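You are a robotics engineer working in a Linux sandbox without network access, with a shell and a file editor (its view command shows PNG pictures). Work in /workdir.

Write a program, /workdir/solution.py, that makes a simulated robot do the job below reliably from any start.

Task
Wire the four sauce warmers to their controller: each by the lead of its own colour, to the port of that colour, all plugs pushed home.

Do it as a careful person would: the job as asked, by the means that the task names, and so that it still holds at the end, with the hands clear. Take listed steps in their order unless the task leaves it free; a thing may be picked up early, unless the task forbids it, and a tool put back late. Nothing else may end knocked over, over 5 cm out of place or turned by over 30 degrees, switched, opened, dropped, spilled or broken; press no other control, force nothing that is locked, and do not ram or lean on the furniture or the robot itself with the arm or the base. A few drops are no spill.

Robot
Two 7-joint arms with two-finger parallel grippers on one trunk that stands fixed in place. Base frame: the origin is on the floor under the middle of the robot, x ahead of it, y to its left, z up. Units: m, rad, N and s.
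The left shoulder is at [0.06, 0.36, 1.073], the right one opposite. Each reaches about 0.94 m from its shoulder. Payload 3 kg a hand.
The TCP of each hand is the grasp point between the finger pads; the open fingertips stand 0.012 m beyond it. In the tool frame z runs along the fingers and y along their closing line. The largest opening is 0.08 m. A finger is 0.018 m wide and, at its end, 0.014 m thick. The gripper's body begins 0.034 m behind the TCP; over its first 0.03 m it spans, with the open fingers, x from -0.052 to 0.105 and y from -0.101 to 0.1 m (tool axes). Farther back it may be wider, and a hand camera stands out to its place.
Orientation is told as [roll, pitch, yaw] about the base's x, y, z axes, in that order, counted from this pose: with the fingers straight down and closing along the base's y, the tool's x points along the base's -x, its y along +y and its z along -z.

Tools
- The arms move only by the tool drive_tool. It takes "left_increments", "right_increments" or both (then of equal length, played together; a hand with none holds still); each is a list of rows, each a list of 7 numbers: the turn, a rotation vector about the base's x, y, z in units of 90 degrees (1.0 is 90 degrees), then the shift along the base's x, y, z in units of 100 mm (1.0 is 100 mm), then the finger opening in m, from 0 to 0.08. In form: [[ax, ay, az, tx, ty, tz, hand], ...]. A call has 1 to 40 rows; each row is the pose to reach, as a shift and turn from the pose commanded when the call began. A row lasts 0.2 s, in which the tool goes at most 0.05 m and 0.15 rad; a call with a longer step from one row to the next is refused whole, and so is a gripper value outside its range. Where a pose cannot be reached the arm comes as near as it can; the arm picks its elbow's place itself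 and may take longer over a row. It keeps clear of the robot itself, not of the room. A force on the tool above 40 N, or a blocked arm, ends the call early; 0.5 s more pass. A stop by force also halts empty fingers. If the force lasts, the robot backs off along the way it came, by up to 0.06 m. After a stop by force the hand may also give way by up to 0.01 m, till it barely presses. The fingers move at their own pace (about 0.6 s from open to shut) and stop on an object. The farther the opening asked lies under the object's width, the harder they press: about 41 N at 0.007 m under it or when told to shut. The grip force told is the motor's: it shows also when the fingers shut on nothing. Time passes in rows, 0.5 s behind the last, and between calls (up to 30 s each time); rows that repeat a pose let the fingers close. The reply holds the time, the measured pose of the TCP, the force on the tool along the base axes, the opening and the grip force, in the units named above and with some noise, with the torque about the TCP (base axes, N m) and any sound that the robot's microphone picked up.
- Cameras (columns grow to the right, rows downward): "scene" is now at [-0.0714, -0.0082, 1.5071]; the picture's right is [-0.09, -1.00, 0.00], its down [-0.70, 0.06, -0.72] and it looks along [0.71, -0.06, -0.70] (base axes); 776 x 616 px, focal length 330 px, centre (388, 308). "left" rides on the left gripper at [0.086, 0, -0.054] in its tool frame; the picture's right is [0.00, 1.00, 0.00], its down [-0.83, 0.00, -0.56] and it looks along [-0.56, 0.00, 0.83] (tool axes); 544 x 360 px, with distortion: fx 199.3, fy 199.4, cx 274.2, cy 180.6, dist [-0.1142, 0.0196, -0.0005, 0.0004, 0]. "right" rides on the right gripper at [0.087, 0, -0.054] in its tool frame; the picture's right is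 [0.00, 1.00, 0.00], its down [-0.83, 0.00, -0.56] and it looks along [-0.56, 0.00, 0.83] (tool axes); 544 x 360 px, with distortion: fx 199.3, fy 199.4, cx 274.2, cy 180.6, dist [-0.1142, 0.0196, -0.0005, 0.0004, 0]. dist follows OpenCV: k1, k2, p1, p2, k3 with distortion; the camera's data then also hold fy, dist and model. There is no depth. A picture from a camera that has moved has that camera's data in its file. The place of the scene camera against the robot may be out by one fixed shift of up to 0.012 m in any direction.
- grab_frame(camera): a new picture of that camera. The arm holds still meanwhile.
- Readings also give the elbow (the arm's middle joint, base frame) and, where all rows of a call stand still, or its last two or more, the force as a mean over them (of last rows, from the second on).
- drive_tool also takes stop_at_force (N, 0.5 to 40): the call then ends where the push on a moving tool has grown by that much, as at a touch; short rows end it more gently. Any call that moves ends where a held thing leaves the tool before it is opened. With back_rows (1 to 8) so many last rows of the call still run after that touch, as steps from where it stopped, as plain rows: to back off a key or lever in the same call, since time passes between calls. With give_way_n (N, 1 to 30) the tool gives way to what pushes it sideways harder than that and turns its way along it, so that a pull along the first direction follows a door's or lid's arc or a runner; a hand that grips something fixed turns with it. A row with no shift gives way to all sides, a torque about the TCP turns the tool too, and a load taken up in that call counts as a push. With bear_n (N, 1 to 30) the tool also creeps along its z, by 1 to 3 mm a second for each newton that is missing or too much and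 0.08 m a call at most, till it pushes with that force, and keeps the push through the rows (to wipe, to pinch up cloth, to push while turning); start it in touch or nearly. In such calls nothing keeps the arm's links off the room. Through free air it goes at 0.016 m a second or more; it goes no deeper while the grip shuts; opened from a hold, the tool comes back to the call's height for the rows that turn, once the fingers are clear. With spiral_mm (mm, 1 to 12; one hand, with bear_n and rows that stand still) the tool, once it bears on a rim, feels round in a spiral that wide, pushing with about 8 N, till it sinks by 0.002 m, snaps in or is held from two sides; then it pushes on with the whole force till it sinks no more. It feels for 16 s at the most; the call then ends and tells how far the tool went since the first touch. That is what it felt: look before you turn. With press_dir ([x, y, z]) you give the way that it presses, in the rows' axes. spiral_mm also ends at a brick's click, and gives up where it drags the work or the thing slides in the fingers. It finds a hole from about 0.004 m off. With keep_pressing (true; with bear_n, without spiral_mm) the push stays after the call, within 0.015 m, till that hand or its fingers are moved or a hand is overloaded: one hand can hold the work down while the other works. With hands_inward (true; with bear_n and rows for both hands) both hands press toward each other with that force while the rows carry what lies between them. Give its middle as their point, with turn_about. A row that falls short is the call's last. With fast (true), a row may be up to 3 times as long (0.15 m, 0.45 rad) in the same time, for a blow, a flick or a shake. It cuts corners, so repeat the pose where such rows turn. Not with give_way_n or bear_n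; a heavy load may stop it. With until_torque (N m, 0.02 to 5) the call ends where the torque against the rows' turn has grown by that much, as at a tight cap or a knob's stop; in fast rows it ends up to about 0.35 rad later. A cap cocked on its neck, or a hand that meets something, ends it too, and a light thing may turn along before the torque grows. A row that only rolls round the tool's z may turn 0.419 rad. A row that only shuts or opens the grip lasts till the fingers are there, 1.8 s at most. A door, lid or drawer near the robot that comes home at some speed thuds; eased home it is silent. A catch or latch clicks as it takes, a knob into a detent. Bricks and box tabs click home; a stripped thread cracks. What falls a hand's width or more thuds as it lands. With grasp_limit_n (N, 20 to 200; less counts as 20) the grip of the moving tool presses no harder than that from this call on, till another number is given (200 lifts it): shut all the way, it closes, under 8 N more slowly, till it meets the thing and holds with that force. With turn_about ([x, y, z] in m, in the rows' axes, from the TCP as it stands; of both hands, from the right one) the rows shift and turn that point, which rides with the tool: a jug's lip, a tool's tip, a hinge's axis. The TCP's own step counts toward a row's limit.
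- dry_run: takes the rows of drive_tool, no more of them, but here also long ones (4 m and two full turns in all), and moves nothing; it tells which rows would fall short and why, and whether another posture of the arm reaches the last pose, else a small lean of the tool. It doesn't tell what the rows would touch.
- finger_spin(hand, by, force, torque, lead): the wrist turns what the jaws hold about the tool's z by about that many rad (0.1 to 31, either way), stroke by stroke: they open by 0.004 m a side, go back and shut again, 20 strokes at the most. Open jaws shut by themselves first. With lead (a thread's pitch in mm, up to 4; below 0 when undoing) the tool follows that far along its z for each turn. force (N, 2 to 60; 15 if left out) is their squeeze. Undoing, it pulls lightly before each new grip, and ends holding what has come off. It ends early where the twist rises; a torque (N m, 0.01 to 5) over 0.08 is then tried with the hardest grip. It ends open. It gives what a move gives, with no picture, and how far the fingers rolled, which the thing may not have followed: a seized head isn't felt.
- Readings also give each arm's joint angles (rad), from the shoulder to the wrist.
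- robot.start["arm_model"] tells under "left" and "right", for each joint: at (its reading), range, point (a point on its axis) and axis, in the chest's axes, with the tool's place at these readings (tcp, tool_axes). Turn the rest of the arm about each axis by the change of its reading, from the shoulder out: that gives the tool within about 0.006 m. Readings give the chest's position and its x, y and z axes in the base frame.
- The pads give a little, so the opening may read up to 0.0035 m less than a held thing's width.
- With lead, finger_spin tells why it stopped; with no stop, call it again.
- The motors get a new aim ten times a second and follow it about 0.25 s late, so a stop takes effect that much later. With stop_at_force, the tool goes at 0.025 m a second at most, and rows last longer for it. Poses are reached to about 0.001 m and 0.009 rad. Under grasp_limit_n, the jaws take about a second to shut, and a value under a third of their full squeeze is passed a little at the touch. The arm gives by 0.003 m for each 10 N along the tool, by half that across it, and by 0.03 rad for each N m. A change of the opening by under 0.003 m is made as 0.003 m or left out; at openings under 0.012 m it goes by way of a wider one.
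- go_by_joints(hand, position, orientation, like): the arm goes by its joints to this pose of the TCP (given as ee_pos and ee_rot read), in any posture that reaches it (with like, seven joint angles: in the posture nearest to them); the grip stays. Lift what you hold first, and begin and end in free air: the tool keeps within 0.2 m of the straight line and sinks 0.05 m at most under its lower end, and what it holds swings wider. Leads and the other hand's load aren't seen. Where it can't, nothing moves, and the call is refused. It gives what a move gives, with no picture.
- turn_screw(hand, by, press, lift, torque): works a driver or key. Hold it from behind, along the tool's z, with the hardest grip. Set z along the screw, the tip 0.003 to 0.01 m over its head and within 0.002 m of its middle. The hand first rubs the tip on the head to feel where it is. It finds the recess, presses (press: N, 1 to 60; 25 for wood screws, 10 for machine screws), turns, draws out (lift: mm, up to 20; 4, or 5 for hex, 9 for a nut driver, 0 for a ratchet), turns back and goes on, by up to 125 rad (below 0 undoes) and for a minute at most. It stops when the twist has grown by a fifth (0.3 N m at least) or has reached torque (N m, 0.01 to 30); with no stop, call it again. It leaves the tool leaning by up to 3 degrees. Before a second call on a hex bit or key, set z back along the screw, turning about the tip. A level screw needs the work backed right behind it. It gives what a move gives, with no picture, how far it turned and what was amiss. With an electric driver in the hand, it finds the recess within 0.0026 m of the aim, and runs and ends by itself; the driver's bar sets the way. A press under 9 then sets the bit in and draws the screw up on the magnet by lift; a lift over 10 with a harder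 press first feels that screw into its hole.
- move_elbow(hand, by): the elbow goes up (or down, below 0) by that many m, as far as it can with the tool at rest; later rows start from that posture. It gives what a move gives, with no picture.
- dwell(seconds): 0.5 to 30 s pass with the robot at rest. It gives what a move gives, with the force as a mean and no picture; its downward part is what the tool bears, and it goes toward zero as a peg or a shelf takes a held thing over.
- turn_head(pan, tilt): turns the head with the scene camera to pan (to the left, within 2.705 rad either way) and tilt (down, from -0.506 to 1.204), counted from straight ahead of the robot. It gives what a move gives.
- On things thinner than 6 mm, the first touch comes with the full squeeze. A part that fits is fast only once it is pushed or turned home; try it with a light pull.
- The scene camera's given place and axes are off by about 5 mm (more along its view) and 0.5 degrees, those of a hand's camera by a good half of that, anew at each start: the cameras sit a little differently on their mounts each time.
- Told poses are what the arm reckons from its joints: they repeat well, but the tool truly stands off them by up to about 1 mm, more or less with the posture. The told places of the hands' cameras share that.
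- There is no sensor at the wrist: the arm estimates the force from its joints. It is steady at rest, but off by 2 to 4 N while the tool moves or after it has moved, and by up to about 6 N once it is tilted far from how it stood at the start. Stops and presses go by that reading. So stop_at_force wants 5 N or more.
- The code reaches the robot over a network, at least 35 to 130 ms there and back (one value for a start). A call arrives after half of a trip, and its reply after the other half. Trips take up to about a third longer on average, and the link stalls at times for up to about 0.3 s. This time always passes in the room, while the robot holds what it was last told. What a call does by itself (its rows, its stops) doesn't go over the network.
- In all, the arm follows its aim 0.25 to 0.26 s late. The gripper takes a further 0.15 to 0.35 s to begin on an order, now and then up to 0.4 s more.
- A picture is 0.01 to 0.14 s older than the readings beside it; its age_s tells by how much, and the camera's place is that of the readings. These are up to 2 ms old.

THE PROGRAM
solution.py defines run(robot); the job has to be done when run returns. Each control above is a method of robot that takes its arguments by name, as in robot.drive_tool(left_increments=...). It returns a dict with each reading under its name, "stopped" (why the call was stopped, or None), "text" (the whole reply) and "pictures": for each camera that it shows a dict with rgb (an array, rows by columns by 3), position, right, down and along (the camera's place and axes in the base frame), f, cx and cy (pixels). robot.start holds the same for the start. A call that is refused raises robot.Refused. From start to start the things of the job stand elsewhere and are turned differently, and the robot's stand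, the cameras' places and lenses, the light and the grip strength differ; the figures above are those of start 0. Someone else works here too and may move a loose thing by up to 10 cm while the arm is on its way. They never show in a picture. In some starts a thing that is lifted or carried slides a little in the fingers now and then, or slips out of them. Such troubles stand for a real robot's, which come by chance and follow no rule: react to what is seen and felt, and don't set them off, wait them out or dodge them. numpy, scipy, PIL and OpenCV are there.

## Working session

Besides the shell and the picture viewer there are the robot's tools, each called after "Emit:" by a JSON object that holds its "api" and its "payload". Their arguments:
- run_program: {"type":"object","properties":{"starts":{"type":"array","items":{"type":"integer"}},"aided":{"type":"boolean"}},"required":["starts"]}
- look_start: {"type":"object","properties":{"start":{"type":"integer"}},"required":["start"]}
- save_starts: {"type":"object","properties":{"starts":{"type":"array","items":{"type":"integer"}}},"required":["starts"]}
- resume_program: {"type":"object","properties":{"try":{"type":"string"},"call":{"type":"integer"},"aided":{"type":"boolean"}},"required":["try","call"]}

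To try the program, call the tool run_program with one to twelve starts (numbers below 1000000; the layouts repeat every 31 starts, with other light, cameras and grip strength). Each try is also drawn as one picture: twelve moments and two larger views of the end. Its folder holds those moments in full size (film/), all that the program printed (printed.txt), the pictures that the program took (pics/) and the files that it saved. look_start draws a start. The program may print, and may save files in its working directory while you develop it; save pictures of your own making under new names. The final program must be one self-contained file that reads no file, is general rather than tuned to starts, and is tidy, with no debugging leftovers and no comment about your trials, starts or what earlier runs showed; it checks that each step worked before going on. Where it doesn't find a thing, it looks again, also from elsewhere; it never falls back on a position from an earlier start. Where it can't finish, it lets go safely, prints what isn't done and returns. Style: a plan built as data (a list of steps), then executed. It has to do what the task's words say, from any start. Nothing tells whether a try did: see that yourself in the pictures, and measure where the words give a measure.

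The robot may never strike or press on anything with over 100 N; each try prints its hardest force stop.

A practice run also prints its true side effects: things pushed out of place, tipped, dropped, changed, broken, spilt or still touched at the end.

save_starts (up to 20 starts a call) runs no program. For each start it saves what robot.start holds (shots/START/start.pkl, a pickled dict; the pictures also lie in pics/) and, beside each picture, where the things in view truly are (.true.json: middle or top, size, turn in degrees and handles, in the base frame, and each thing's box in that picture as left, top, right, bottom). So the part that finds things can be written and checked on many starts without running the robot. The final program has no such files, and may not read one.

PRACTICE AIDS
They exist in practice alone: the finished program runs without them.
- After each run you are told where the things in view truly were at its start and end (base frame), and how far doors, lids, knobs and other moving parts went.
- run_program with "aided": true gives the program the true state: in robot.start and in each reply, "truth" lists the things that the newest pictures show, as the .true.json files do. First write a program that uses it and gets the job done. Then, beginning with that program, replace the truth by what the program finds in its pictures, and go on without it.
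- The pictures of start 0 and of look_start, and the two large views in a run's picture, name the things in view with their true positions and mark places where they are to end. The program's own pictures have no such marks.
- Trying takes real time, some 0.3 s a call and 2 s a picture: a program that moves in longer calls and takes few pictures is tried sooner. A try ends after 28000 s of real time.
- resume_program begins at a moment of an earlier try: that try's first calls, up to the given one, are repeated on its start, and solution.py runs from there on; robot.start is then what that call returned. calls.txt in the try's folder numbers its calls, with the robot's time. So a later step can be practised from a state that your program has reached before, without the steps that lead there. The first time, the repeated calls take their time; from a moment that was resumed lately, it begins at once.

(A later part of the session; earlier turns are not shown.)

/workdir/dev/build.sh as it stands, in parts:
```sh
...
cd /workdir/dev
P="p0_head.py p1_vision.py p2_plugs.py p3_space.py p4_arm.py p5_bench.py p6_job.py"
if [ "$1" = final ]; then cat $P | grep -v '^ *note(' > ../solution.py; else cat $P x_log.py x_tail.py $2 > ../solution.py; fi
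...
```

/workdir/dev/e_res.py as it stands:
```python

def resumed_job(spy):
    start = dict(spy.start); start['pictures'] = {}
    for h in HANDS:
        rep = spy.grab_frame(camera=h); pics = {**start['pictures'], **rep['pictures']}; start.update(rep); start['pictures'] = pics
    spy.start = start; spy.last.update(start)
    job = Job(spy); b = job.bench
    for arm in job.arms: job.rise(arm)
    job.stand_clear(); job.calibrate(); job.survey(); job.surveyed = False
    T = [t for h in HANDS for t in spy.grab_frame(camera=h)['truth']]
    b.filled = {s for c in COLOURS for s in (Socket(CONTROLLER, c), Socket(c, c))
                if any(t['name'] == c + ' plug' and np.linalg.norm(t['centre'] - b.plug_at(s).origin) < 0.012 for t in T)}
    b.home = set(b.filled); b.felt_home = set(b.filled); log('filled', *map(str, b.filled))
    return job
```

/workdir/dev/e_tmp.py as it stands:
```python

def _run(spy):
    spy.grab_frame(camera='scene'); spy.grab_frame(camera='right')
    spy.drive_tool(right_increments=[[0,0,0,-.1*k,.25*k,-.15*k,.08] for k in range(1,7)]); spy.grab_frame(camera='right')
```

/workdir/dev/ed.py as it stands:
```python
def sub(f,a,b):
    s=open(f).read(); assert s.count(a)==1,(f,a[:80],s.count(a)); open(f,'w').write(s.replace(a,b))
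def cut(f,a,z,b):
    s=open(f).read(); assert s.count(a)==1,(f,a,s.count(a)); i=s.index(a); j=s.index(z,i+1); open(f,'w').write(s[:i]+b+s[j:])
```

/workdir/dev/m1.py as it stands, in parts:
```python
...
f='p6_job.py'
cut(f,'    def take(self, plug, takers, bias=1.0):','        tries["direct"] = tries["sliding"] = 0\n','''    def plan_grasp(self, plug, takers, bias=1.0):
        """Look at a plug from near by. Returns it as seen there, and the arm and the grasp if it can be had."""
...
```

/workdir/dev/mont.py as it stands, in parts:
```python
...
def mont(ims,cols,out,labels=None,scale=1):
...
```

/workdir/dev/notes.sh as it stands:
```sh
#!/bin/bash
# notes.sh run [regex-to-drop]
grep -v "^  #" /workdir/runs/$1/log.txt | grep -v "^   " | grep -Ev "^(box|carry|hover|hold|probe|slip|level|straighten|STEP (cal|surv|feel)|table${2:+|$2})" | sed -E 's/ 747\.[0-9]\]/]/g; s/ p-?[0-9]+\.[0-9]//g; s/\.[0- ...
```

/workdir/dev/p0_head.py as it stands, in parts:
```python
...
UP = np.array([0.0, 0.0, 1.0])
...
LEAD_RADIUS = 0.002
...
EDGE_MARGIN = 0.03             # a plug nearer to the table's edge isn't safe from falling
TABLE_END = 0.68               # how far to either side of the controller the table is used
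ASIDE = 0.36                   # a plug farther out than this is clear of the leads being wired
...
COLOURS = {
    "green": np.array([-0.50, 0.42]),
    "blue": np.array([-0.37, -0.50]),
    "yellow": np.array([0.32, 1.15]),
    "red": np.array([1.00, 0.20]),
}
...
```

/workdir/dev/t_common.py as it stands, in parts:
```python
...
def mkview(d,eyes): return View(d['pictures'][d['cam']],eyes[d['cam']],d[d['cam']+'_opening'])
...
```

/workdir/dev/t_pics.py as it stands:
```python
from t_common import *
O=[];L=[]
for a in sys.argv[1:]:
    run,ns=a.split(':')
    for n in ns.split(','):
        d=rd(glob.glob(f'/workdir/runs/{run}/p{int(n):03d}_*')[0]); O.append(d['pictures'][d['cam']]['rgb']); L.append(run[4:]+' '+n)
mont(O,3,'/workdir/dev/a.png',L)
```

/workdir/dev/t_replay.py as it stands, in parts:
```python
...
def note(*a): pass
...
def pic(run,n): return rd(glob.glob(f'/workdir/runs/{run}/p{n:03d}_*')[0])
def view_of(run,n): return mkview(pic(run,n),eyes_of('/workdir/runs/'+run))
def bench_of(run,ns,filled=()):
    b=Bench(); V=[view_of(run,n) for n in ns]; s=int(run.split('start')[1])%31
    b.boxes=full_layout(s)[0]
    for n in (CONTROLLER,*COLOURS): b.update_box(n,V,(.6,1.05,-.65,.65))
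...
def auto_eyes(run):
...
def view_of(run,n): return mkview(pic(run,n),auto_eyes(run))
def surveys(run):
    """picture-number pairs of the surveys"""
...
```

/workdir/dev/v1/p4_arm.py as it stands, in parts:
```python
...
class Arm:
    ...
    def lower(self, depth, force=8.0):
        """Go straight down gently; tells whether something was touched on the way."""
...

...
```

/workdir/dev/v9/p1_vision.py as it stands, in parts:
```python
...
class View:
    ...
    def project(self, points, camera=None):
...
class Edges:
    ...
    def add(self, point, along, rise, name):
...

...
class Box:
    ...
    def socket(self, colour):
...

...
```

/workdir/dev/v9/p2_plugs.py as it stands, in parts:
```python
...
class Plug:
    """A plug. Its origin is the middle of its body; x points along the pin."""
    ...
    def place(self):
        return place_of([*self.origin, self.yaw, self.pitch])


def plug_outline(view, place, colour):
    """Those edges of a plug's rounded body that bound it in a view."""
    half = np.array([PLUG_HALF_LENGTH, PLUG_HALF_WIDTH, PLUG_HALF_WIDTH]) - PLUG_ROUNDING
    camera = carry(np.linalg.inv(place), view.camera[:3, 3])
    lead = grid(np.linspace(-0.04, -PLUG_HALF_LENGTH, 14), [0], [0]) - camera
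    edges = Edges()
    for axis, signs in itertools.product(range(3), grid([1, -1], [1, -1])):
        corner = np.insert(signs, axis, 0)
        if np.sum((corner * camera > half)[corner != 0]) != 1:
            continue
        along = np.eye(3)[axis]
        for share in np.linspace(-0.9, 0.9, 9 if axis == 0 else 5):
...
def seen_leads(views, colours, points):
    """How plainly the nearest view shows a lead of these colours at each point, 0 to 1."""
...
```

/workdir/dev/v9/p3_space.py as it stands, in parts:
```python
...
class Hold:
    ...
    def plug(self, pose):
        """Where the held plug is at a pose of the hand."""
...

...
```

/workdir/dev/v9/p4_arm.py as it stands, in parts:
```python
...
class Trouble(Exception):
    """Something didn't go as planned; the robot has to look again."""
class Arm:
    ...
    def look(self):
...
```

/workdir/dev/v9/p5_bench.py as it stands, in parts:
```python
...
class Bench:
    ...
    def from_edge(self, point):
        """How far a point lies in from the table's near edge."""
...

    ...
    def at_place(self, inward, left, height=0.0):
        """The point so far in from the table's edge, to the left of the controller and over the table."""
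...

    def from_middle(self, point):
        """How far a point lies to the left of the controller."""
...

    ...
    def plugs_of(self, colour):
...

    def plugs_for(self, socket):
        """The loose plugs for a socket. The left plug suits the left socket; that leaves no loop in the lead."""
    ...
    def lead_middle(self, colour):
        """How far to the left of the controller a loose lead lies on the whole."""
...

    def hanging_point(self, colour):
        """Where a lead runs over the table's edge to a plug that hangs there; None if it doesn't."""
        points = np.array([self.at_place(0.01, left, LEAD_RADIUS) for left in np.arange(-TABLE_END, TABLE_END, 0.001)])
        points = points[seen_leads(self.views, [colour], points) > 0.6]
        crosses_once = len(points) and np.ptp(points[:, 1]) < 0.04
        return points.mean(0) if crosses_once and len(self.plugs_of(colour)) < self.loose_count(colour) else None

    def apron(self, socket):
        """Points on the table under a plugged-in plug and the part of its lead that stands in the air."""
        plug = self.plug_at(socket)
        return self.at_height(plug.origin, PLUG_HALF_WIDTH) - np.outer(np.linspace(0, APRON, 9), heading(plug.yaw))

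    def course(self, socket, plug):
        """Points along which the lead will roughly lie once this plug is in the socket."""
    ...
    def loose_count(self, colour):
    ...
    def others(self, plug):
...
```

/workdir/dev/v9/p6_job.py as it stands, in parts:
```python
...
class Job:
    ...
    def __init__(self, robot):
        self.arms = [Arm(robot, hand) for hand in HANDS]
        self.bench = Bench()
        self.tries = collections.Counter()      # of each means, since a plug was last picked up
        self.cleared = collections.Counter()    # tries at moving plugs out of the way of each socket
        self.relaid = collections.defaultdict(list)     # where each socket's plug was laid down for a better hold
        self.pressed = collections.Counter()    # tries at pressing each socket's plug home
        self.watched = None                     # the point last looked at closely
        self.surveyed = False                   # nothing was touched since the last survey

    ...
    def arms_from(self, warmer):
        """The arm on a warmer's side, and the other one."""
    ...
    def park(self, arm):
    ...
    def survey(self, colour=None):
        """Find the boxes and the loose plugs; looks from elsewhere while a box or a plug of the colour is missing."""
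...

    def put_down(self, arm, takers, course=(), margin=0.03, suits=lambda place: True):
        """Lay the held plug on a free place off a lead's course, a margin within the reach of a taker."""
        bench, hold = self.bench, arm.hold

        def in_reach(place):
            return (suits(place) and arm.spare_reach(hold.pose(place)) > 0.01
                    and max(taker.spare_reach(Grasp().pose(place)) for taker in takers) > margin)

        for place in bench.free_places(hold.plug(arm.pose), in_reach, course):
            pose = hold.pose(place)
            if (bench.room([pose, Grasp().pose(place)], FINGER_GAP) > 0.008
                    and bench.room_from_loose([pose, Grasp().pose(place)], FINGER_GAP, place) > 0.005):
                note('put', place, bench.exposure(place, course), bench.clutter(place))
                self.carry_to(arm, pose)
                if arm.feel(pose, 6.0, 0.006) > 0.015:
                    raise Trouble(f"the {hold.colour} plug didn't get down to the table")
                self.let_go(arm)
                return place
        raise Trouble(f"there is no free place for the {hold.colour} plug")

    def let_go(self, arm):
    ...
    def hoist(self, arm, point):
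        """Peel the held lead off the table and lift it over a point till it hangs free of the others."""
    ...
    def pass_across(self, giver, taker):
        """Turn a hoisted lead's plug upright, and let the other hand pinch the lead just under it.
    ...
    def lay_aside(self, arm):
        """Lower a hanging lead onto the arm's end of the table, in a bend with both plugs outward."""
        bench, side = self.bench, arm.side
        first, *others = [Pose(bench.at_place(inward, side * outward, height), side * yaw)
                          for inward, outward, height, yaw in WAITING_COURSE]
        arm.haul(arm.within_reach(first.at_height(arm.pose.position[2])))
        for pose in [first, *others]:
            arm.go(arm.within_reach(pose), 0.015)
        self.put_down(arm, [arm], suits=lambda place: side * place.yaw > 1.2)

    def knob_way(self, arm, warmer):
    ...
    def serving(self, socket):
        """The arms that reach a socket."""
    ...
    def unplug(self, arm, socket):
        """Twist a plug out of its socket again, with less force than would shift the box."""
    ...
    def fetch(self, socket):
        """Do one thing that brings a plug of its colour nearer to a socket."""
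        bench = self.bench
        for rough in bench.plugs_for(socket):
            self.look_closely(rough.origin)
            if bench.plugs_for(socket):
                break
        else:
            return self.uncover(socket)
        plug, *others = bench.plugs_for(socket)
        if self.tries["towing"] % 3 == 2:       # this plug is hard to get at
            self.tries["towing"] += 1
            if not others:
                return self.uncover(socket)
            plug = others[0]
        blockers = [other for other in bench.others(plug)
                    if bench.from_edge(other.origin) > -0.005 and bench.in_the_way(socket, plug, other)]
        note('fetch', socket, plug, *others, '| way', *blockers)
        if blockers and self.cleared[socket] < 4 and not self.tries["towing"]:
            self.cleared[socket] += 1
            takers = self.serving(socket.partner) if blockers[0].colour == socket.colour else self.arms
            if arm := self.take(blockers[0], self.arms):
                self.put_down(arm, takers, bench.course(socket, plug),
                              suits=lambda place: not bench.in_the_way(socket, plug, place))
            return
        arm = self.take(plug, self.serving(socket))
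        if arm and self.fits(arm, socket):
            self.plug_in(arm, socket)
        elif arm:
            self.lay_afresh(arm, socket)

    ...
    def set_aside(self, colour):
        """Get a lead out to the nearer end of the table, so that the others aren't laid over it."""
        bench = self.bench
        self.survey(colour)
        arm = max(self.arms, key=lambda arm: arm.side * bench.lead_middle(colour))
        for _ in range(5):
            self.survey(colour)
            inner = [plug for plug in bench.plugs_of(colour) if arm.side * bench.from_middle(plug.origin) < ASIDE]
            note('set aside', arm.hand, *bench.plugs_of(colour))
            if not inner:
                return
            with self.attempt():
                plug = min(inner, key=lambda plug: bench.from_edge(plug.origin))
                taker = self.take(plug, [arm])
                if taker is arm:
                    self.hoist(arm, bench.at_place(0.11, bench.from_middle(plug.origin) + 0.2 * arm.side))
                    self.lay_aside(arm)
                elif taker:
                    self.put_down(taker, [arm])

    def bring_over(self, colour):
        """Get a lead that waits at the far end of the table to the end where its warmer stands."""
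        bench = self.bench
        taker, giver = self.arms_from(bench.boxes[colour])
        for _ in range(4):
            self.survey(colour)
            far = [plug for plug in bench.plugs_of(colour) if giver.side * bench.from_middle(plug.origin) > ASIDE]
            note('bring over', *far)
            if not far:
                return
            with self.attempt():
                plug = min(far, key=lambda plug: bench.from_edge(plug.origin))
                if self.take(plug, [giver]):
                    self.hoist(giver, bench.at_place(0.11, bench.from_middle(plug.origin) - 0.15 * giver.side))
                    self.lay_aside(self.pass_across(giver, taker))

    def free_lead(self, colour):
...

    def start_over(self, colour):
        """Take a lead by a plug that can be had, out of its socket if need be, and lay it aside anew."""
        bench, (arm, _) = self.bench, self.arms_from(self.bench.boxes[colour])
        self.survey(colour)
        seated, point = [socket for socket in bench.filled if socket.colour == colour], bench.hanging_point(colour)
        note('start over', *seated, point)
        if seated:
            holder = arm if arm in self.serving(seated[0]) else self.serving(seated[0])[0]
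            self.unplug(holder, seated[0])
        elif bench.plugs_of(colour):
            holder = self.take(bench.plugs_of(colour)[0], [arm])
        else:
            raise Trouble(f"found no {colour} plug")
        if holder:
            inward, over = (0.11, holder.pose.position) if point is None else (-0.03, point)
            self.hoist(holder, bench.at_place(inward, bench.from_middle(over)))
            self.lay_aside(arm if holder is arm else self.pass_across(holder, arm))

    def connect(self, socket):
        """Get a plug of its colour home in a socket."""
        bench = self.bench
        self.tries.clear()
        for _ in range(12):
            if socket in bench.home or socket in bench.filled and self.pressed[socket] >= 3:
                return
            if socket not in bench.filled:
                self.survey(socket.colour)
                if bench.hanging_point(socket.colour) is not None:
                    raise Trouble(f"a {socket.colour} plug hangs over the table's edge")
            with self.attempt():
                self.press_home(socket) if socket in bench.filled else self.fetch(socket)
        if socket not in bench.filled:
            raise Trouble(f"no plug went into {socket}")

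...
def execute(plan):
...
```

```bash
cd /workdir/dev; cat >> m1.py <<'EOF'
sub(f,'''    def put_down(self, arm, takers, course=(), margin=0.03, suits=lambda place: True):
        """Lay the held plug on a free place off a lead's course, a margin within the reach of a taker."""''',
'''    def lower(self, arm, takers, course=(), margin=0.03, suits=lambda place: True):
        """Bring the held plug down on a free place off a lead's course, a margin within the reach of a taker."""''')
sub(f,'''                self.let_go(arm)
                return place
        raise Trouble(f"there is no free place for the {hold.colour} plug")
''','''                return place
        raise Trouble(f"there is no free place for the {hold.colour} plug")

    def put_down(self, arm, takers, **wishes):
        """Lay the held plug down. A lead that would then slide off the table is laid aside instead."""
        bench, place = self.bench, self.lower(arm, takers, **wishes)
        watcher = next(other for other in self.arms if other is not arm)
        self.park(watcher)
        if bench.loose_count(place.colour) == 2 and (left := bench.overhang(watcher.look(), place)) is not None:
            self.lay_out(arm, bench.at_place(OVER_EDGE, left))
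        else:
            self.let_go(arm)
        return place
''')
sub(f,'''        self.put_down(arm, [arm], suits=lambda place: side * place.yaw > 1.2)
''','''        self.lower(arm, [arm], suits=lambda place: side * place.yaw > 1.2)
        self.let_go(arm)

    def lay_out(self, holder, point):
        """Hoist the held lead over a point, and lay it aside at the end of the table where its warmer stands."""
        arm, _ = self.arms_from(self.bench.boxes[holder.hold.colour])
        self.hoist(holder, point)
        self.lay_aside(arm if holder is arm else self.pass_across(holder, arm))
''')
sub(f,'''                self.put_down(arm, takers, bench.course(socket, plug),
''','''                self.put_down(arm, takers, course=bench.course(socket, plug),
''')
sub(f,'''        plug, *others = bench.plugs_for(socket)
        if self.tries''','''        plug, *others = bench.plugs_for(socket)
        if others and socket.colour not in self.restarted and not self.can_take(plug) and self.can_take(others[0]):
            return self.start_over(socket.colour)
        if self.tries''')
sub(f,'''    def take(self, plug, takers, bias=1.0):''','''    def can_take(self, plug):
        return self.plan_grasp(plug, self.arms)[1] is not None

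    def take(self, plug, takers, bias=1.0):''')
sub(f,'''        self.watched = None                     #''','''        self.restarted = set()                  # the colours of the leads that were begun anew
        self.watched = None                     #''')
sub(f,'''            inner = [plug for plug in bench.plugs_of(colour) if arm.side * bench.from_middle(plug.origin) < ASIDE]''',
'''            inner = [plug for plug in bench.plugs_of(colour) if abs(bench.from_middle(plug.origin)) < ASIDE]''')
sub(f,'''        taker, giver = self.arms_from(bench.boxes[colour])
''','''        _, giver = self.arms_from(bench.boxes[colour])
''')
sub(f,'''                    self.hoist(giver, bench.at_place(0.11, bench.from_middle(plug.origin) - 0.15 * giver.side))
                    self.lay_aside(self.pass_across(giver, taker))
''','''                    self.lay_out(giver, bench.at_place(0.11, bench.from_middle(plug.origin) - 0.15 * giver.side))
''')
cut(f,'    def start_over(self, colour):','    def connect(','''    def start_over(self, colour):
        """Take a lead by a plug that can be had, out of its socket if need be, and lay it aside anew."""
        bench, (arm, _) = self.bench, self.arms_from(self.bench.boxes[colour])
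        self.restarted.add(colour)
        self.survey(colour)
        seated, left = [socket for socket in bench.filled if socket.colour == colour], bench.hanging_at(colour)
        point = bench.at_place(0.11, bench.lead_middle(colour)) if left is None else bench.at_place(OVER_EDGE, left)
        note('start over', *seated, left, point)
        if seated:
            holder = arm if arm in self.serving(seated[0]) else self.serving(seated[0])[0]
            self.unplug(holder, seated[0])
        elif plugs := bench.plugs_of(colour):
            holder = self.take(next(filter(self.can_take, plugs), plugs[0]), [arm])
        else:
            raise Trouble(f"found no {colour} plug")
        if holder:
            self.lay_out(holder, point)

''')
sub(f,'bench.hanging_point(socket.colour)','bench.hanging_at(socket.colour)')
f='p5_bench.py'
cut(f,'    def hanging_point(','    def apron(','''    def hanging_at(self, colour):
        """How far to the left a lead runs over the table's edge to a plug that hangs there; None if it doesn't."""
        lefts = np.arange(-TABLE_END, TABLE_END, 0.001)
        points = np.array([self.at_place(0.01, left, LEAD_RADIUS) for left in lefts])
        lefts = lefts[seen_leads(self.views, [colour], points) > 0.6]
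        crosses_once = len(lefts) and np.ptp(lefts) < 0.04
        return lefts.mean() if crosses_once and len(self.plugs_of(colour)) < self.loose_count(colour) else None

    def overhang(self, view, plug):
        """How far to the left a plug's lead hangs deep down from the table's edge; None if it doesn't."""
        lefts = self.from_middle(plug.origin) + np.arange(-0.35, 0.35, 0.002)
        line = np.array([self.at_place(-0.01, left) for left in lefts])
        seen = seen_leads([view], [plug.colour], line - np.arange(0.1, 0.25, 0.01)[:, None, None] * UP) > 0.6
        strands = seen[seen.any(1) & (seen.mean(1) < 0.06)]
        note('overhang', len(strands), seen.sum())
        return np.average(lefts, weights=strands.sum(0)) if len(strands) > 0.6 * len(seen) else None

''')
sub('p0_head.py','''TABLE_END = ''','''OVER_EDGE = -0.03              # in from the table's edge, where a lead that hangs there is hoisted
TABLE_END = ''')
EOF
python3 m1.py && ./build.sh dev && sed -n 1,60p t_replay.py
```

```text
2378 solution.py
# rebuild a Bench from a run's pictures
from t_common import *
for _f in ('p4_arm','p5_bench'): exec(compile(open(f'/workdir/dev/{_f}.py').read(),_f,'exec'))
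def note(*a): pass
def G(a): return f"G(a{a.along*1000:.0f} u{a.turn:.2f} t{a.tilt:.2f} r{a.roll:.2f} c{a.clearance*1000:.0f} s{a.entry*1000:.0f})"
def PL(p): return f"{p.colour}{np.round(p.origin[:2]*1000)} y{math.degrees(p.yaw):.0f}"
def pic(run,n): return rd(glob.glob(f'/workdir/runs/{run}/p{n:03d}_*')[0])
def view_of(run,n): return mkview(pic(run,n),eyes_of('/workdir/runs/'+run))
def bench_of(run,ns,filled=()):
    b=Bench(); V=[view_of(run,n) for n in ns]; s=int(run.split('start')[1])%31
    b.boxes=full_layout(s)[0]
    for n in (CONTROLLER,*COLOURS): b.update_box(n,V,(.6,1.05,-.65,.65))
    b.filled={Socket(*f) for f in filled}; b.edge=find_table_edge(V,.74); b.update_plugs(V)
    return b
def auto_eyes(run):
    import os
    f=f'/workdir/runs/{run}/eyes2.pkl'
    if not os.path.exists(f):
        D=[rd(g) for g in sorted(glob.glob(f'/workdir/runs/{run}/p0[01]*.pkl'))[:20]]; E={}
        for h in HANDS:
            ds=[d for d in D if d['cam']==h]; e=Eye(ds[0],h)
            k=0
            while abs(ds[k][h+'_ee_rot'][1])>.1:
                m=calibrate_mount([mkview(d,{h:e}) for d in ds[k:k+2]]); k+=2
                if m is not None: e.mount=m
            e.cast=measure_cast(mkview(ds[k],{h:e}),.74); E[h]=(e.told_mount,e.mount,e.cast)
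        pickle.dump(E,open(f,'wb'))
    out={}
    for h,(a,b,c) in rd(f).items():
        e=Eye.__new__(Eye); e.told_mount,e.mount,e.cast=a,b,c; out[h]=e
    return out
def view_of(run,n): return mkview(pic(run,n),auto_eyes(run))
def surveys(run):
    """picture-number pairs of the surveys"""
    out=[]; prev=None
    for f in sorted(glob.glob(f'/workdir/runs/{run}/p[0-9]*.pkl')):
        d=rd(f); h=d['cam']; n=int(f.split('/p')[-1][:3])
        ok=h!='scene' and abs(d[h+'_ee_pos'][2]-.98)<.015 and abs(d[h+'_ee_rot'][1])<.1 and abs(d[h+'_ee_pos'][1])<.25
        if ok and prev==n-1: out.append((n-1,n)); prev=None
        else: prev=n if ok else None
    return out
```

```bash
cd /workdir/dev; cat > t_guard.py <<'EOF'
from t_replay import *
import time
def note(*a): N.append(a[1:])
run='054_start116'; N=[]
b=bench_of(run,surveys(run)[0])
v=mkview(pic('056_start116',2),auto_eyes(run))
for c in COLOURS:
    N=[]; t=time.time(); print(c,b.overhang(v,Plug(c,np.array([.61,.078,.746]),0.5)),N,round(time.time()-t,2))
worst={c:[] for c in COLOURS}
for r in sorted(glob.glob('/workdir/runs/05[134]_start*')):
    run=r.split('/')[-1]
    try: b=bench_of(run,surveys(run)[0])
    except Exception as e: continue
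    for n in (1,3,5,7,9):
        v=view_of(run,n)
        for c in COLOURS:
            N=[]; b.overhang(v,Plug(c,np.array([.61,0,.746]),0.5)); worst[c].append((N[0][0],int(N[0][1]),run[4:],n))
for c in COLOURS: print(c,len(worst[c]),sorted(worst[c])[-3:])
EOF
timeout 550 python3 t_guard.py
```

```text
green 0.07330139835308197 [] 0.0
blue None [] 0.0
yellow None [] 0.0
red None [] 0.0Traceback (most recent call last):
  File "/workdir/dev/t_guard.py", line 17, in <module>
    N=[]; b.overhang(v,Plug(c,np.array([.61,0,.746]),0.5)); worst[c].append((N[0][0],int(N[0][1]),run[4:],n))
                                                                             ~^^^
IndexError: list index out of range
```

```bash
cd /workdir/dev; sed -i 's/^def note(\*a): N.append(a\[1:\])/import t_replay; t_replay.note=lambda *a: N.append(a[1:]) if a[0]=="overhang" else None/' t_guard.py; timeout 570 python3 t_guard.py
```

```text
green 0.07330139835308197 [(11, np.int64(53))] 0.0
blue None [(0, np.int64(0))] 0.0
yellow None [(0, np.int64(0))] 0.0
red None [(0, np.int64(0))] 0.0
green 125 [(0, 0, 'start98', 7), (0, 0, 'start98', 9), (10, 133, 'start86', 5)]
blue 125 [(15, 205, 'start89', 1), (15, 212, 'start89', 5), (15, 242, 'start89', 3)]
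yellow 125 [(15, 151, 'start80', 1), (15, 167, 'start100', 3), (15, 175, 'start80', 3)]
red 125 [(0, 0, 'start98', 9), (3, 16, 'start88', 5), (4, 84, 'start102', 9)]
```

```bash
cd /workdir/dev; cat > t_guard.py <<'EOF'
from t_replay import *
def prof(b,v,c,y):
    lefts = y + np.arange(-0.35, 0.35, 0.002)
    line = np.array([b.at_place(-0.01, left) for left in lefts])
    return seen_leads([v], [c], line - np.arange(0.1, 0.25, 0.01)[:, None, None] * UP)
run='054_start116'
b=bench_of(run,surveys(run)[0])
for n in (2,3):
    v=mkview(pic('056_start116',n),auto_eyes(run)); print(v.camera[:3,3], b.edge[0][0])
    for c in COLOURS: print(c,np.round(prof(b,v,c,.078).max(1),2))
worst={c:[] for c in COLOURS}
for r in sorted(glob.glob('/workdir/runs/05[134]_start*')):
    run=r.split('/')[-1]
    try: b=bench_of(run,surveys(run)[0])
    except Exception as e: continue
    for n in (1,2,3,5,6,7,9):
        v=view_of(run,n)
        if b.from_edge(v.camera[:3,3])>-0.04: continue
        for c in COLOURS: worst[c].append((round(float(np.median(prof(b,v,c,0).max(1))),2),run[4:],n))
for c in COLOURS: print(c,len(worst[c]),sorted(worst[c])[-3:])
EOF
timeout 570 python3 t_guard.py
```

```text
[ 0.4 -0.4  1.1] 0.5
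green [0.8 0.7 0.7 0.6 0.7 1.  0.9 0.8 0.6 0.7 0.8 0.7 0.4 0.2 0.1]
blue [0.  0.  0.1 0.1 0.1 0.1 0.1 0.1 0.1 0.  0.  0.  0.1 0.1 0.1]
yellow [0. 0. 0. 0. 0. 0. 0. 0. 0. 0. 0. 0. 0. 0. 0.]
red [0. 0. 0. 0. 0. 0. 0. 0. 0. 0. 0. 0. 0. 0. 0.]
[ 0.3 -0.3  1. ] 0.5
green [0.7 0.5 0.5 0.2 0.4 1.  0.8 0.5 0.5 0.3 0.2 0.2 0.1 0.3 0.3]
blue [0.  0.  0.  0.  0.  0.1 0.1 0.1 0.  0.  0.1 0.  0.  0.1 0.1]
yellow [0. 0. 0. 0. 0. 0. 0. 0. 0. 0. 0. 0. 0. 0. 0.]
red [0. 0. 0. 0. 0. 0. 0. 0. 0. 0. 0. 0. 0. 0. 0.]
green 150 [(0.04, 'start112', 1), (0.04, 'start80', 2), (0.08, 'start81', 1)]
blue 150 [(1.0, 'start89', 1), (1.0, 'start89', 2), (1.0, 'start89', 3)]
yellow 150 [(1.0, 'start100', 2), (1.0, 'start100', 3), (1.0, 'start80', 3)]
red 150 [(0.0, 'start98', 6), (0.0, 'start98', 7), (0.0, 'start98', 9)]
```

```bash
cd /workdir/dev; ls -d ../runs/05[134]_start{89,100,80,86}* 2>/dev/null; python3 t_pics.py $(basename $(ls -d ../runs/05[134]_start89)):1,3 054_start100:2,3 $(basename $(ls -d ../runs/05[134]_start80)):3 054_start102:3
```

```text
../runs/051_start80
../runs/051_start86
../runs/051_start89
../runs/054_start100
```

View /workdir/dev/a.png

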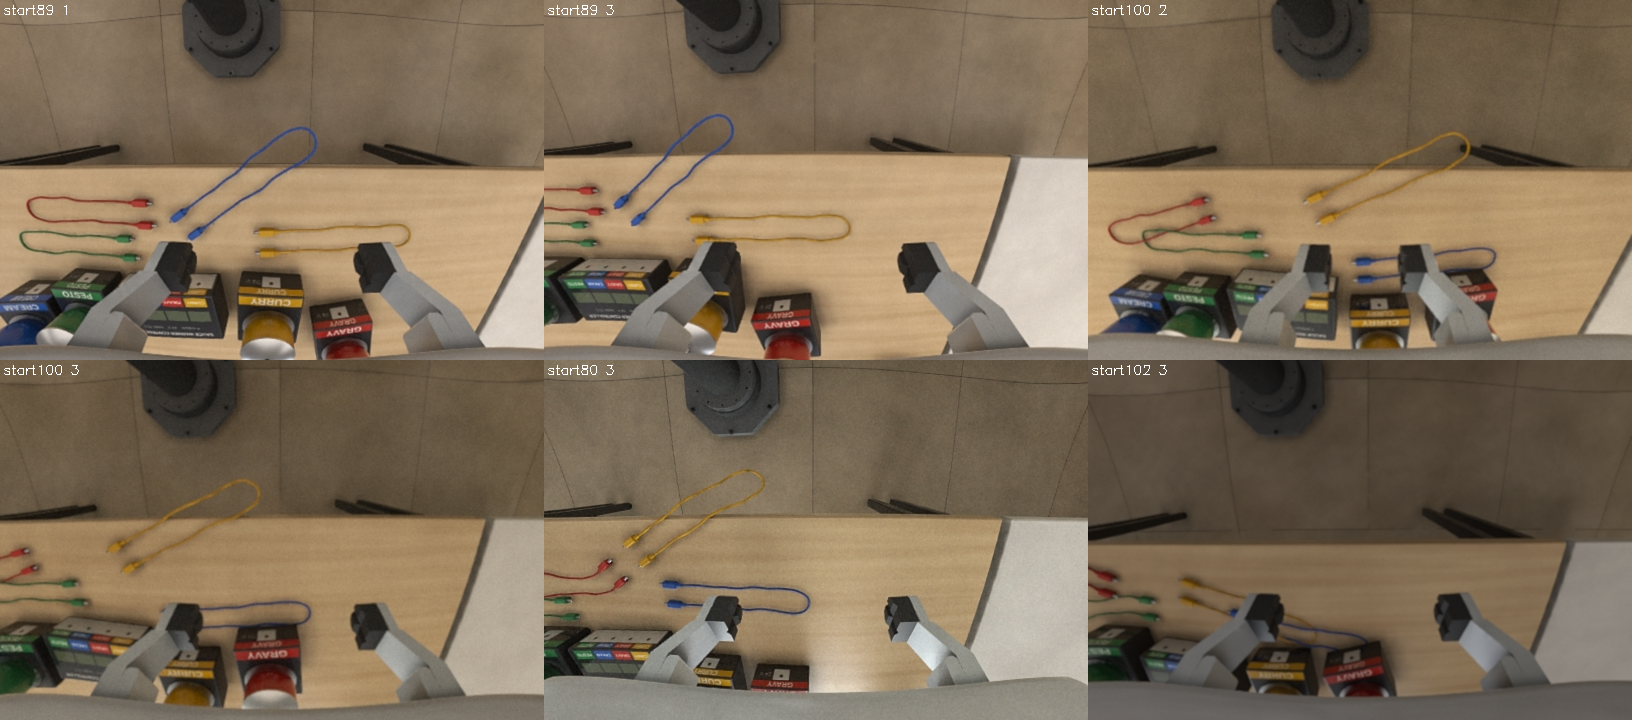

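```bash
cd /workdir/dev; python3 - <<'EOF'
from ed import *
sub('p5_bench.py','[:, None, None] * UP) > 0.6','[:, None, None] * UP) > 0.45')
EOF
./build.sh dev; cat build.sh; cat x_tail.py; grep -n "STEP wire green" -B2 -A6 ../runs/054_start116/log.txt | cut -c1-150
```

```text
2378 solution.py
#!/bin/bash
cd /workdir/dev
P="p0_head.py p1_vision.py p2_plugs.py p3_space.py p4_arm.py p5_bench.py p6_job.py"
if [ "$1" = final ]; then cat $P | grep -v '^ *note(' > ../solution.py; else cat $P x_log.py x_tail.py $2 > ../solution.py; fi
cd ..; python3 -m py_compile solution.py; python3 -m pyflakes solution.py 2>/dev/null; wc -l solution.py
MAX_TROUBLES, MAX_CLOCK = 10, 2600
class Abort(Exception): pass
def _fmt(a):
    if isinstance(a, Plug): return f"{a.colour}{np.round(a.origin*1000,1)} y{math.degrees(a.yaw):.0f} p{math.degrees(a.pitch):.1f}"
    if isinstance(a, Box): return f"{np.round(a.origin*1000,1)} y{math.degrees(a.yaw):.1f}"
    if isinstance(a, Pose): return f"P{np.round(a.position*1000)} y{math.degrees(a.yaw):.0f} t{a.tilt:.2f} r{a.roll:.2f}"
    if isinstance(a, Grasp): return f"G(a{a.along*1000:.0f} u{a.turn:.2f} t{a.tilt:.2f} r{a.roll:.2f} c{a.clearance*1000:.0f} e{a.entry*1000:.0f})"
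    if isinstance(a, np.ndarray): return str(np.round(a, 1))
    if isinstance(a, float): return f"{a:.4f}"
    return str(a)
def note(*a):
    log(*map(_fmt, a), '@%d p%d' % (_SPY.calls, _SPY.n) if not a[0].startswith('  ') else '')
    if a[0] == 'TROUBLE':
        _SPY.troubles += 1
        if _SPY.troubles > MAX_TROUBLES: raise Abort('troubles')
    if a[0] in ('fetch', 'STEP') and _SPY.last['clock'] > MAX_CLOCK: raise Abort('clock')
    if _SPY.truth:
        for x in a:
            if isinstance(x, Plug) and x.origin[2] > .2 and a[0] in ('hover', 'hanging', 'hanging near'):
                P = tplugs(_SPY, x.colour)
                if P: log('      err', np.round((x.origin - min(P, key=lambda p: np.linalg.norm(p - x.origin))) * 1000, 1)); break
_run = run
def run(robot):
    global _SPY
    _SPY = Spy(robot); _SPY.troubles = 0
    try: _run(_SPY)
    except Abort as e: print('abort', e)
    except Exception:
        import traceback; log(traceback.format_exc()); print(traceback.format_exc()[-400:])
179-STEP free_lead blue @142 p26
180-pinned None -0.5100 @142 p26
181:STEP wire green @142 p26
182-  #143 [349.5 8s] l7 [0.4695, 0.4202, 1.0102] [-0.002, -0.002, 0.0] F [0.4, 0.5, -1.1] op 0.0802   
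183-straighten [-0.1 -0.3 -0.   2.6 -0.   0.9 -0.1] [-0.7 -0.4  0.6  2.6  0.3  0.9 -0.4] @143 p26
184-  #144 [351.4 2s] l0 [0.4697, 0.4201, 1.0106] [-0.002, 0.002, -0.002] F [0.8, 1.1, -0.8] op 0.0802 {'hand': 'left', 'position': [0.4695, 0.4202, 1
185-  #145 [352.9 1s] r5 [0.5977, -0.0318, 0.9101] [-0.002, -0.002, 0.005] F [2.2, 2.0, -1.9] op 0.0802   
186-  #146 pic 27 right
187-box controller [717.8   2.6 775. ] y0.2 -> [720.    3.  772.5] y-0.1 @146 p27
```

```bash
cd /workdir/dev; cat e_res.py > e_tmp.py; cat >> e_tmp.py <<'EOF'

def _run(spy):
    job = resumed_job(spy)
    execute([(job.wire, 'green')])
    print(sorted(map(str, job.bench.home)))
EOF
./build.sh dev e_tmp.py
```

```text
2397 solution.py
```

Emit:
{"api": "resume_program", "payload": {"try": "054_start116", "call": 142, "aided": true}}

```text
start 116: the program ran to its end; ended at 573 s after 148 calls; force stops 0; side effects: sw green lead a on the floor; sw green lead b on the floor; picture: runs/057_start116/film.png
truly, at the start (base frame, m): red lead middle [0.568, -0.162, 0.743]; red plug middle [0.552, -0.009, 0.746], turned 82.0 degrees; red plug middle [0.593, -0.018, 0.746], turned 61.0 degrees; yellow lead middle [0.617, 0.323, 0.742]; yellow plug middle [0.55, 0.187, 0.746], turned 158.0 degrees; yellow plug middle [0.592, 0.174, 0.746], turned 74.0 degrees; green lead middle [0.625, -0.173, 0.743]; green plug middle [0.635, -0.027, 0.746], turned -171.0 degrees; green plug middle [0.677, -0.028, 0.746], turned 154.0 degrees; blue lead middle [0.555, 0.207, 0.744]; blue plug middle [0.587, 0.061, 0.746], turned -66.0 degrees; blue plug middle [0.628, 0.079, 0.746], turned -66.0 degrees; cream warmer middle [0.8, -0.327, 0.808], turned -83.0 degrees; pesto warmer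 middle [0.812, -0.178, 0.808], turned -84.0 degrees; curry warmer middle [0.77, 0.185, 0.808], turned -86.0 degrees; gravy warmer middle [0.791, 0.345, 0.808], turned -68.0 degrees
truly, at the end (base frame, m): red lead middle [0.664, -0.469, 0.744]; red plug middle [0.677, -0.628, 0.75], turned 85.0 degrees; red plug middle [0.568, -0.591, 0.746], turned -136.0 degrees; yellow lead middle [0.664, 0.486, 0.743]; yellow plug middle [0.677, 0.634, 0.749], turned 94.0 degrees; yellow plug middle [0.582, 0.625, 0.746], turned -62.0 degrees; green lead middle [0.464, 0.138, 0.011]; green plug middle [0.482, 0.058, 0.006], turned -107.0 degrees; blue lead middle [0.605, 0.29, 0.743]; blue plug middle [0.577, 0.144, 0.746], turned -91.0 degrees; blue plug middle [0.631, 0.142, 0.746], turned -53.0 degrees; gravy warmer middle [0.791, 0.345, 0.808], turned -68.0 degrees; cream warmer middle [0.801, -0.327, 0.808], turned -83.0 degrees; curry warmer middle [0.77, 0.185, 0.808], turned -86.0 degrees; pesto warmer middle [0.812, -0.178, 0.808], turned -84.0 degrees
abort troubles
```

```bash
cd /workdir/dev; ./notes.sh 057_start116 | head -14; grep -n "overhang" -B8 -A4 ../runs/057_start116/log.txt | cut -c1-150 | head -40
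```

```text
filled
STEP wire green @34 p16
grasp green[567 -34 746] y232 0.9368 left G(a0 u0.00 t0.30 r0.00 c1 e0) @43 p19
fetch the green warmer green[567 -34 746] y232 green[687 97 746] y71 | way green[687 97 746] y71 @43 p19
grasp green[688 97 746] y69 2.2954 left G(a-10 u-0.22 t0.15 r-0.23 c1 e0) @46 p20
put green[610. 77 746] y29 0.0000 0.0000 @53 p21
overhang 7 81 @57 p22
TROUBLE found no loose green plug @68 p26
TROUBLE found no loose green plug @76 p30
TROUBLE found no loose green plug @84 p34
TROUBLE found no loose green plug @92 p38
TROUBLE found no loose green plug @100 p42
TROUBLE found no loose green plug @108 p46
TROUBLE found no loose green plug @116 p50
60-  #53 [412.6 2s] l2 [0.6806, 0.089, 0.7615] [-0.232, -0.147, 1.007] F [0.9, 1.1, 2.0] op 0.0118   
61-hold [ 11.8   0.  -14.8] 0.0118 @53 p21
62-put green[610.   77.2 746.5] y29 p0.0 0.0000 0.0000 @53 p21
63-carry 0.0980 0.0000 @53 p21
64-  #54 [418.3 13s] l4 [0.6803, 0.0891, 0.8364] [-0.23, -0.146, 1.007] F [-0.9, 2.3, -1.6] op 0.0118 {'stop_at_force': 10.0}  
65-  #55 [422.2 11s] l5 [0.5999, 0.0712, 0.8378] [0.0, -0.15, 0.499] F [0.8, 1.0, -0.5] op 0.0118 {'stop_at_force': 10.0}  
66-  #56 [426.8 12s] l20 [0.5998, 0.0712, 0.7614] [0.0, -0.15, 0.499] F [-0.3, 1.3, -0.3] op 0.0118 {'stop_at_force': 6.0}  
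67-  #57 pic 22 right
68:overhang 7 81 @57 p22
69-  #58 [428.2 4s] l2 [0.5997, 0.0712, 0.7614] [0.0, -0.15, 0.499] F [-0.1, 1.2, -0.2] op 0.0217   ['heard: thud']
70-  #59 [429.6 3s] l4 [0.5991, 0.0713, 0.7918] [0.0, -0.15, 0.499] F [0.1, 2.3, -0.7] op 0.0217   ['heard: thud']
71-  #60 [431.1 1s] l5 [0.599, 0.0716, 0.91] [0.0, -0.15, 0.499] F [0.6, 0.9, -0.4] op 0.0217   
72-  #61 [432.7 1s] l5 [0.5998, 0.2, 0.9798] [-0.005, 0.0, -0.005] F [0.4, -0.3, -1.9] op 0.0798   
```

```bash
cd /workdir/dev; cat > t_guard2.py <<'EOF'
from t_replay import *
run='054_start116'
b=bench_of(run,surveys(run)[0])
d=pic('057_start116',22); v=mkview(d,auto_eyes(run))
im=cv2.resize(d['pictures'][d['cam']]['rgb'],None,fx=2.5,fy=2.5,interpolation=cv2.INTER_CUBIC)
for dep in (0,.1,.15,.2,.24):
    P=np.array([b.at_place(-0.01,l,-dep) for l in np.arange(-.27,.43,.01)])
    for p in v.project(P): cv2.circle(im,tuple(np.round((p+.5)*2.5-.5).astype(int)),1,(255,255,255),-1)
mont([im],1,'/workdir/dev/a.png',[''])
lefts = .077 + np.arange(-0.35, 0.35, 0.002)
line = np.array([b.at_place(-0.01, left) for left in lefts])
S=seen_leads([v], ['green'], line - np.arange(0.0, 0.3, 0.01)[:, None, None] * UP)
print(np.round(S.max(1),1)); print((S>.45).sum(1))
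print([ (t['name'],np.round(t['centre'],3)) for t in d['truth'] if 'green' in t['name']])
EOF
python3 t_guard2.py
```

```text
[1.  1.  1.  1.  1.  1.  1.  1.  0.9 0.7 0.6 0.9 1.  1.  0.9 0.8 0.3 0.1 0.2 0.3 0.3 0.4 0.4 0.4 0.5 0.5 0.5 0.4 0.4 0.4]
[ 5  6  5  6  7  7  7  6  6  6  6 11 16 17 16 10  0  0  0  0  0  0  0  0  2  2  3  0  0  0]
[('green lead', array([0.5, 0.1, 0.6])), ('green plug', array([0.5, 0.1, 0.3])), ('green plug', array([0.6, 0.1, 0.7]))]
```

View /workdir/dev/a.png

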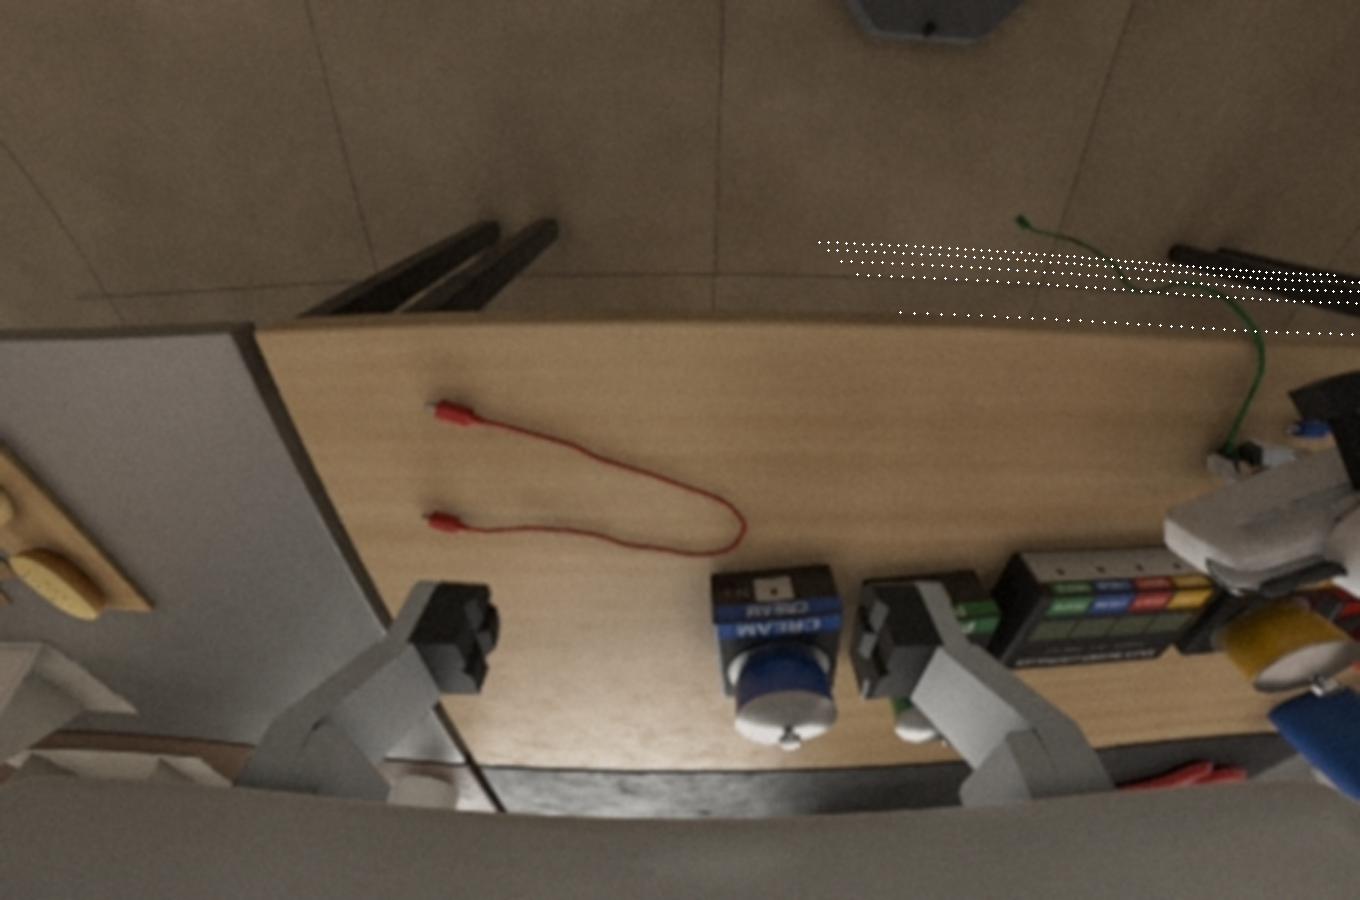

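```bash
cd /workdir/dev; python3 - <<'EOF'
from ed import *
sub('p5_bench.py','np.arange(0.1, 0.25, 0.01)[:, None, None] * UP) > 0.45','np.linspace(0.06, 0.16, 11)[:, None, None] * UP) > 0.35')
sub('p5_bench.py','seen.mean(1) < 0.06','seen.mean(1) < 0.15')
sub('p5_bench.py','hangs deep down from','hangs down from')
EOF
./build.sh dev e_tmp.py
```

```text
2397 solution.py
```

Emit:
{"api": "resume_program", "payload": {"try": "054_start116", "call": 142, "aided": true}}

```text
start 116: the program ran to its end; ended at 711 s after 172 calls; force stops 0; side effects: none; picture: runs/058_start116/film.png
truly, at the start (base frame, m): red lead middle [0.568, -0.162, 0.743]; red plug middle [0.552, -0.009, 0.746], turned 82.0 degrees; red plug middle [0.593, -0.018, 0.746], turned 61.0 degrees; yellow lead middle [0.617, 0.323, 0.742]; yellow plug middle [0.55, 0.187, 0.746], turned 158.0 degrees; yellow plug middle [0.592, 0.174, 0.746], turned 74.0 degrees; green lead middle [0.625, -0.173, 0.743]; green plug middle [0.635, -0.027, 0.746], turned -171.0 degrees; green plug middle [0.677, -0.028, 0.746], turned 154.0 degrees; blue lead middle [0.555, 0.207, 0.744]; blue plug middle [0.587, 0.061, 0.746], turned -66.0 degrees; blue plug middle [0.628, 0.079, 0.746], turned -66.0 degrees; cream warmer middle [0.8, -0.327, 0.808], turned -83.0 degrees; pesto warmer middle [0.812, -0.178, 0.808], turned -84.0 degrees; curry warmer middle [0.77, 0.185, 0.808], turned -86.0 degrees; gravy warmer middle [0.791, 0.345, 0.808], turned -68.0 degrees
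truly, at the end (base frame, m): red lead middle [0.664, -0.469, 0.743]; red plug middle [0.568, -0.591, 0.746], turned -136.0 degrees; yellow lead middle [0.664, 0.486, 0.743]; yellow plug middle [0.677, 0.634, 0.749], turned 94.0 degrees; yellow plug middle [0.582, 0.625, 0.746], turned -62.0 degrees; green lead middle [0.591, -0.152, 0.757]; green plug middle [0.733, -0.186, 0.774], turned 101.0 degrees; green plug middle [0.705, -0.063, 0.774], turned -7.0 degrees; blue lead middle [0.605, 0.29, 0.743]; blue plug middle [0.577, 0.144, 0.746], turned -91.0 degrees; blue plug middle [0.631, 0.142, 0.746], turned -53.0 degrees; warmer controller middle [0.779, 0.003, 0.771], turned -90.0 degrees; pesto warmer middle [0.812, -0.178, 0.808], turned -84.0 degrees; curry warmer middle [0.77, 0.185, 0.808], turned -86.0 degrees; cream warmer middle [0.801, -0.327, 0.808], turned -83.0 degrees; gravy warmer middle [0.791, 0.345, 0.808], turned -68.0 degrees
['the green port', 'the green warmer']
```

```bash
cd /workdir/dev; ./notes.sh 058_start116 | head -24; ./build.sh dev; mkdir -p v10; cp p*.py v10/
```

```text
filled
STEP wire green @34 p16
grasp green[567 -34 746] y232 0.5641 left G(a0 u0.00 t0.30 r0.00 c1 e0) @43 p19
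fetch the green warmer green[567 -34 746] y232 green[688 97 746] y71 | way green[688 97 746] y71 @43 p19
grasp green[688 98 746] y69 2.2388 left G(a-10 u-0.22 t0.15 r-0.23 c1 e0) @46 p20
put green[610. 77 746] y29 0.0000 0.0000 @53 p21
overhang 9 81 @57 p22
hoisted P[469. 101. 1441.] y26 t0.55 r-0.22 [0. 3 -0] @61 p22
passing 0.0023 0.0000 @71 p22
passed True @73 p23
put green[727. -657 746] y-86 0.0134 0.0000 @85 p23
grasp green[611. -586 746] y9 0.7359 right G(a0 u0.00 t0.30 r0.00 c1 e0) @100 p26
fetch the green warmer green[611. -586 746] y9 green[729 -653 746] y286 | way @100 p26
grasp green[611. -586 746] y9 0.7359 right G(a0 u0.00 t0.30 r0.00 c1 e0) @101 p26
seat the green warmer 0.0003 True @131 p30
fetch the green port green[755 -616. 746] y284 | way @139 p33
grasp green[755 -616. 746] y284 1.0139 right G(a-5 u0.00 t0.30 r0.00 c1 e0) @140 p33
seat the green port 0.0012 True @172 p37
2378 solution.py
```

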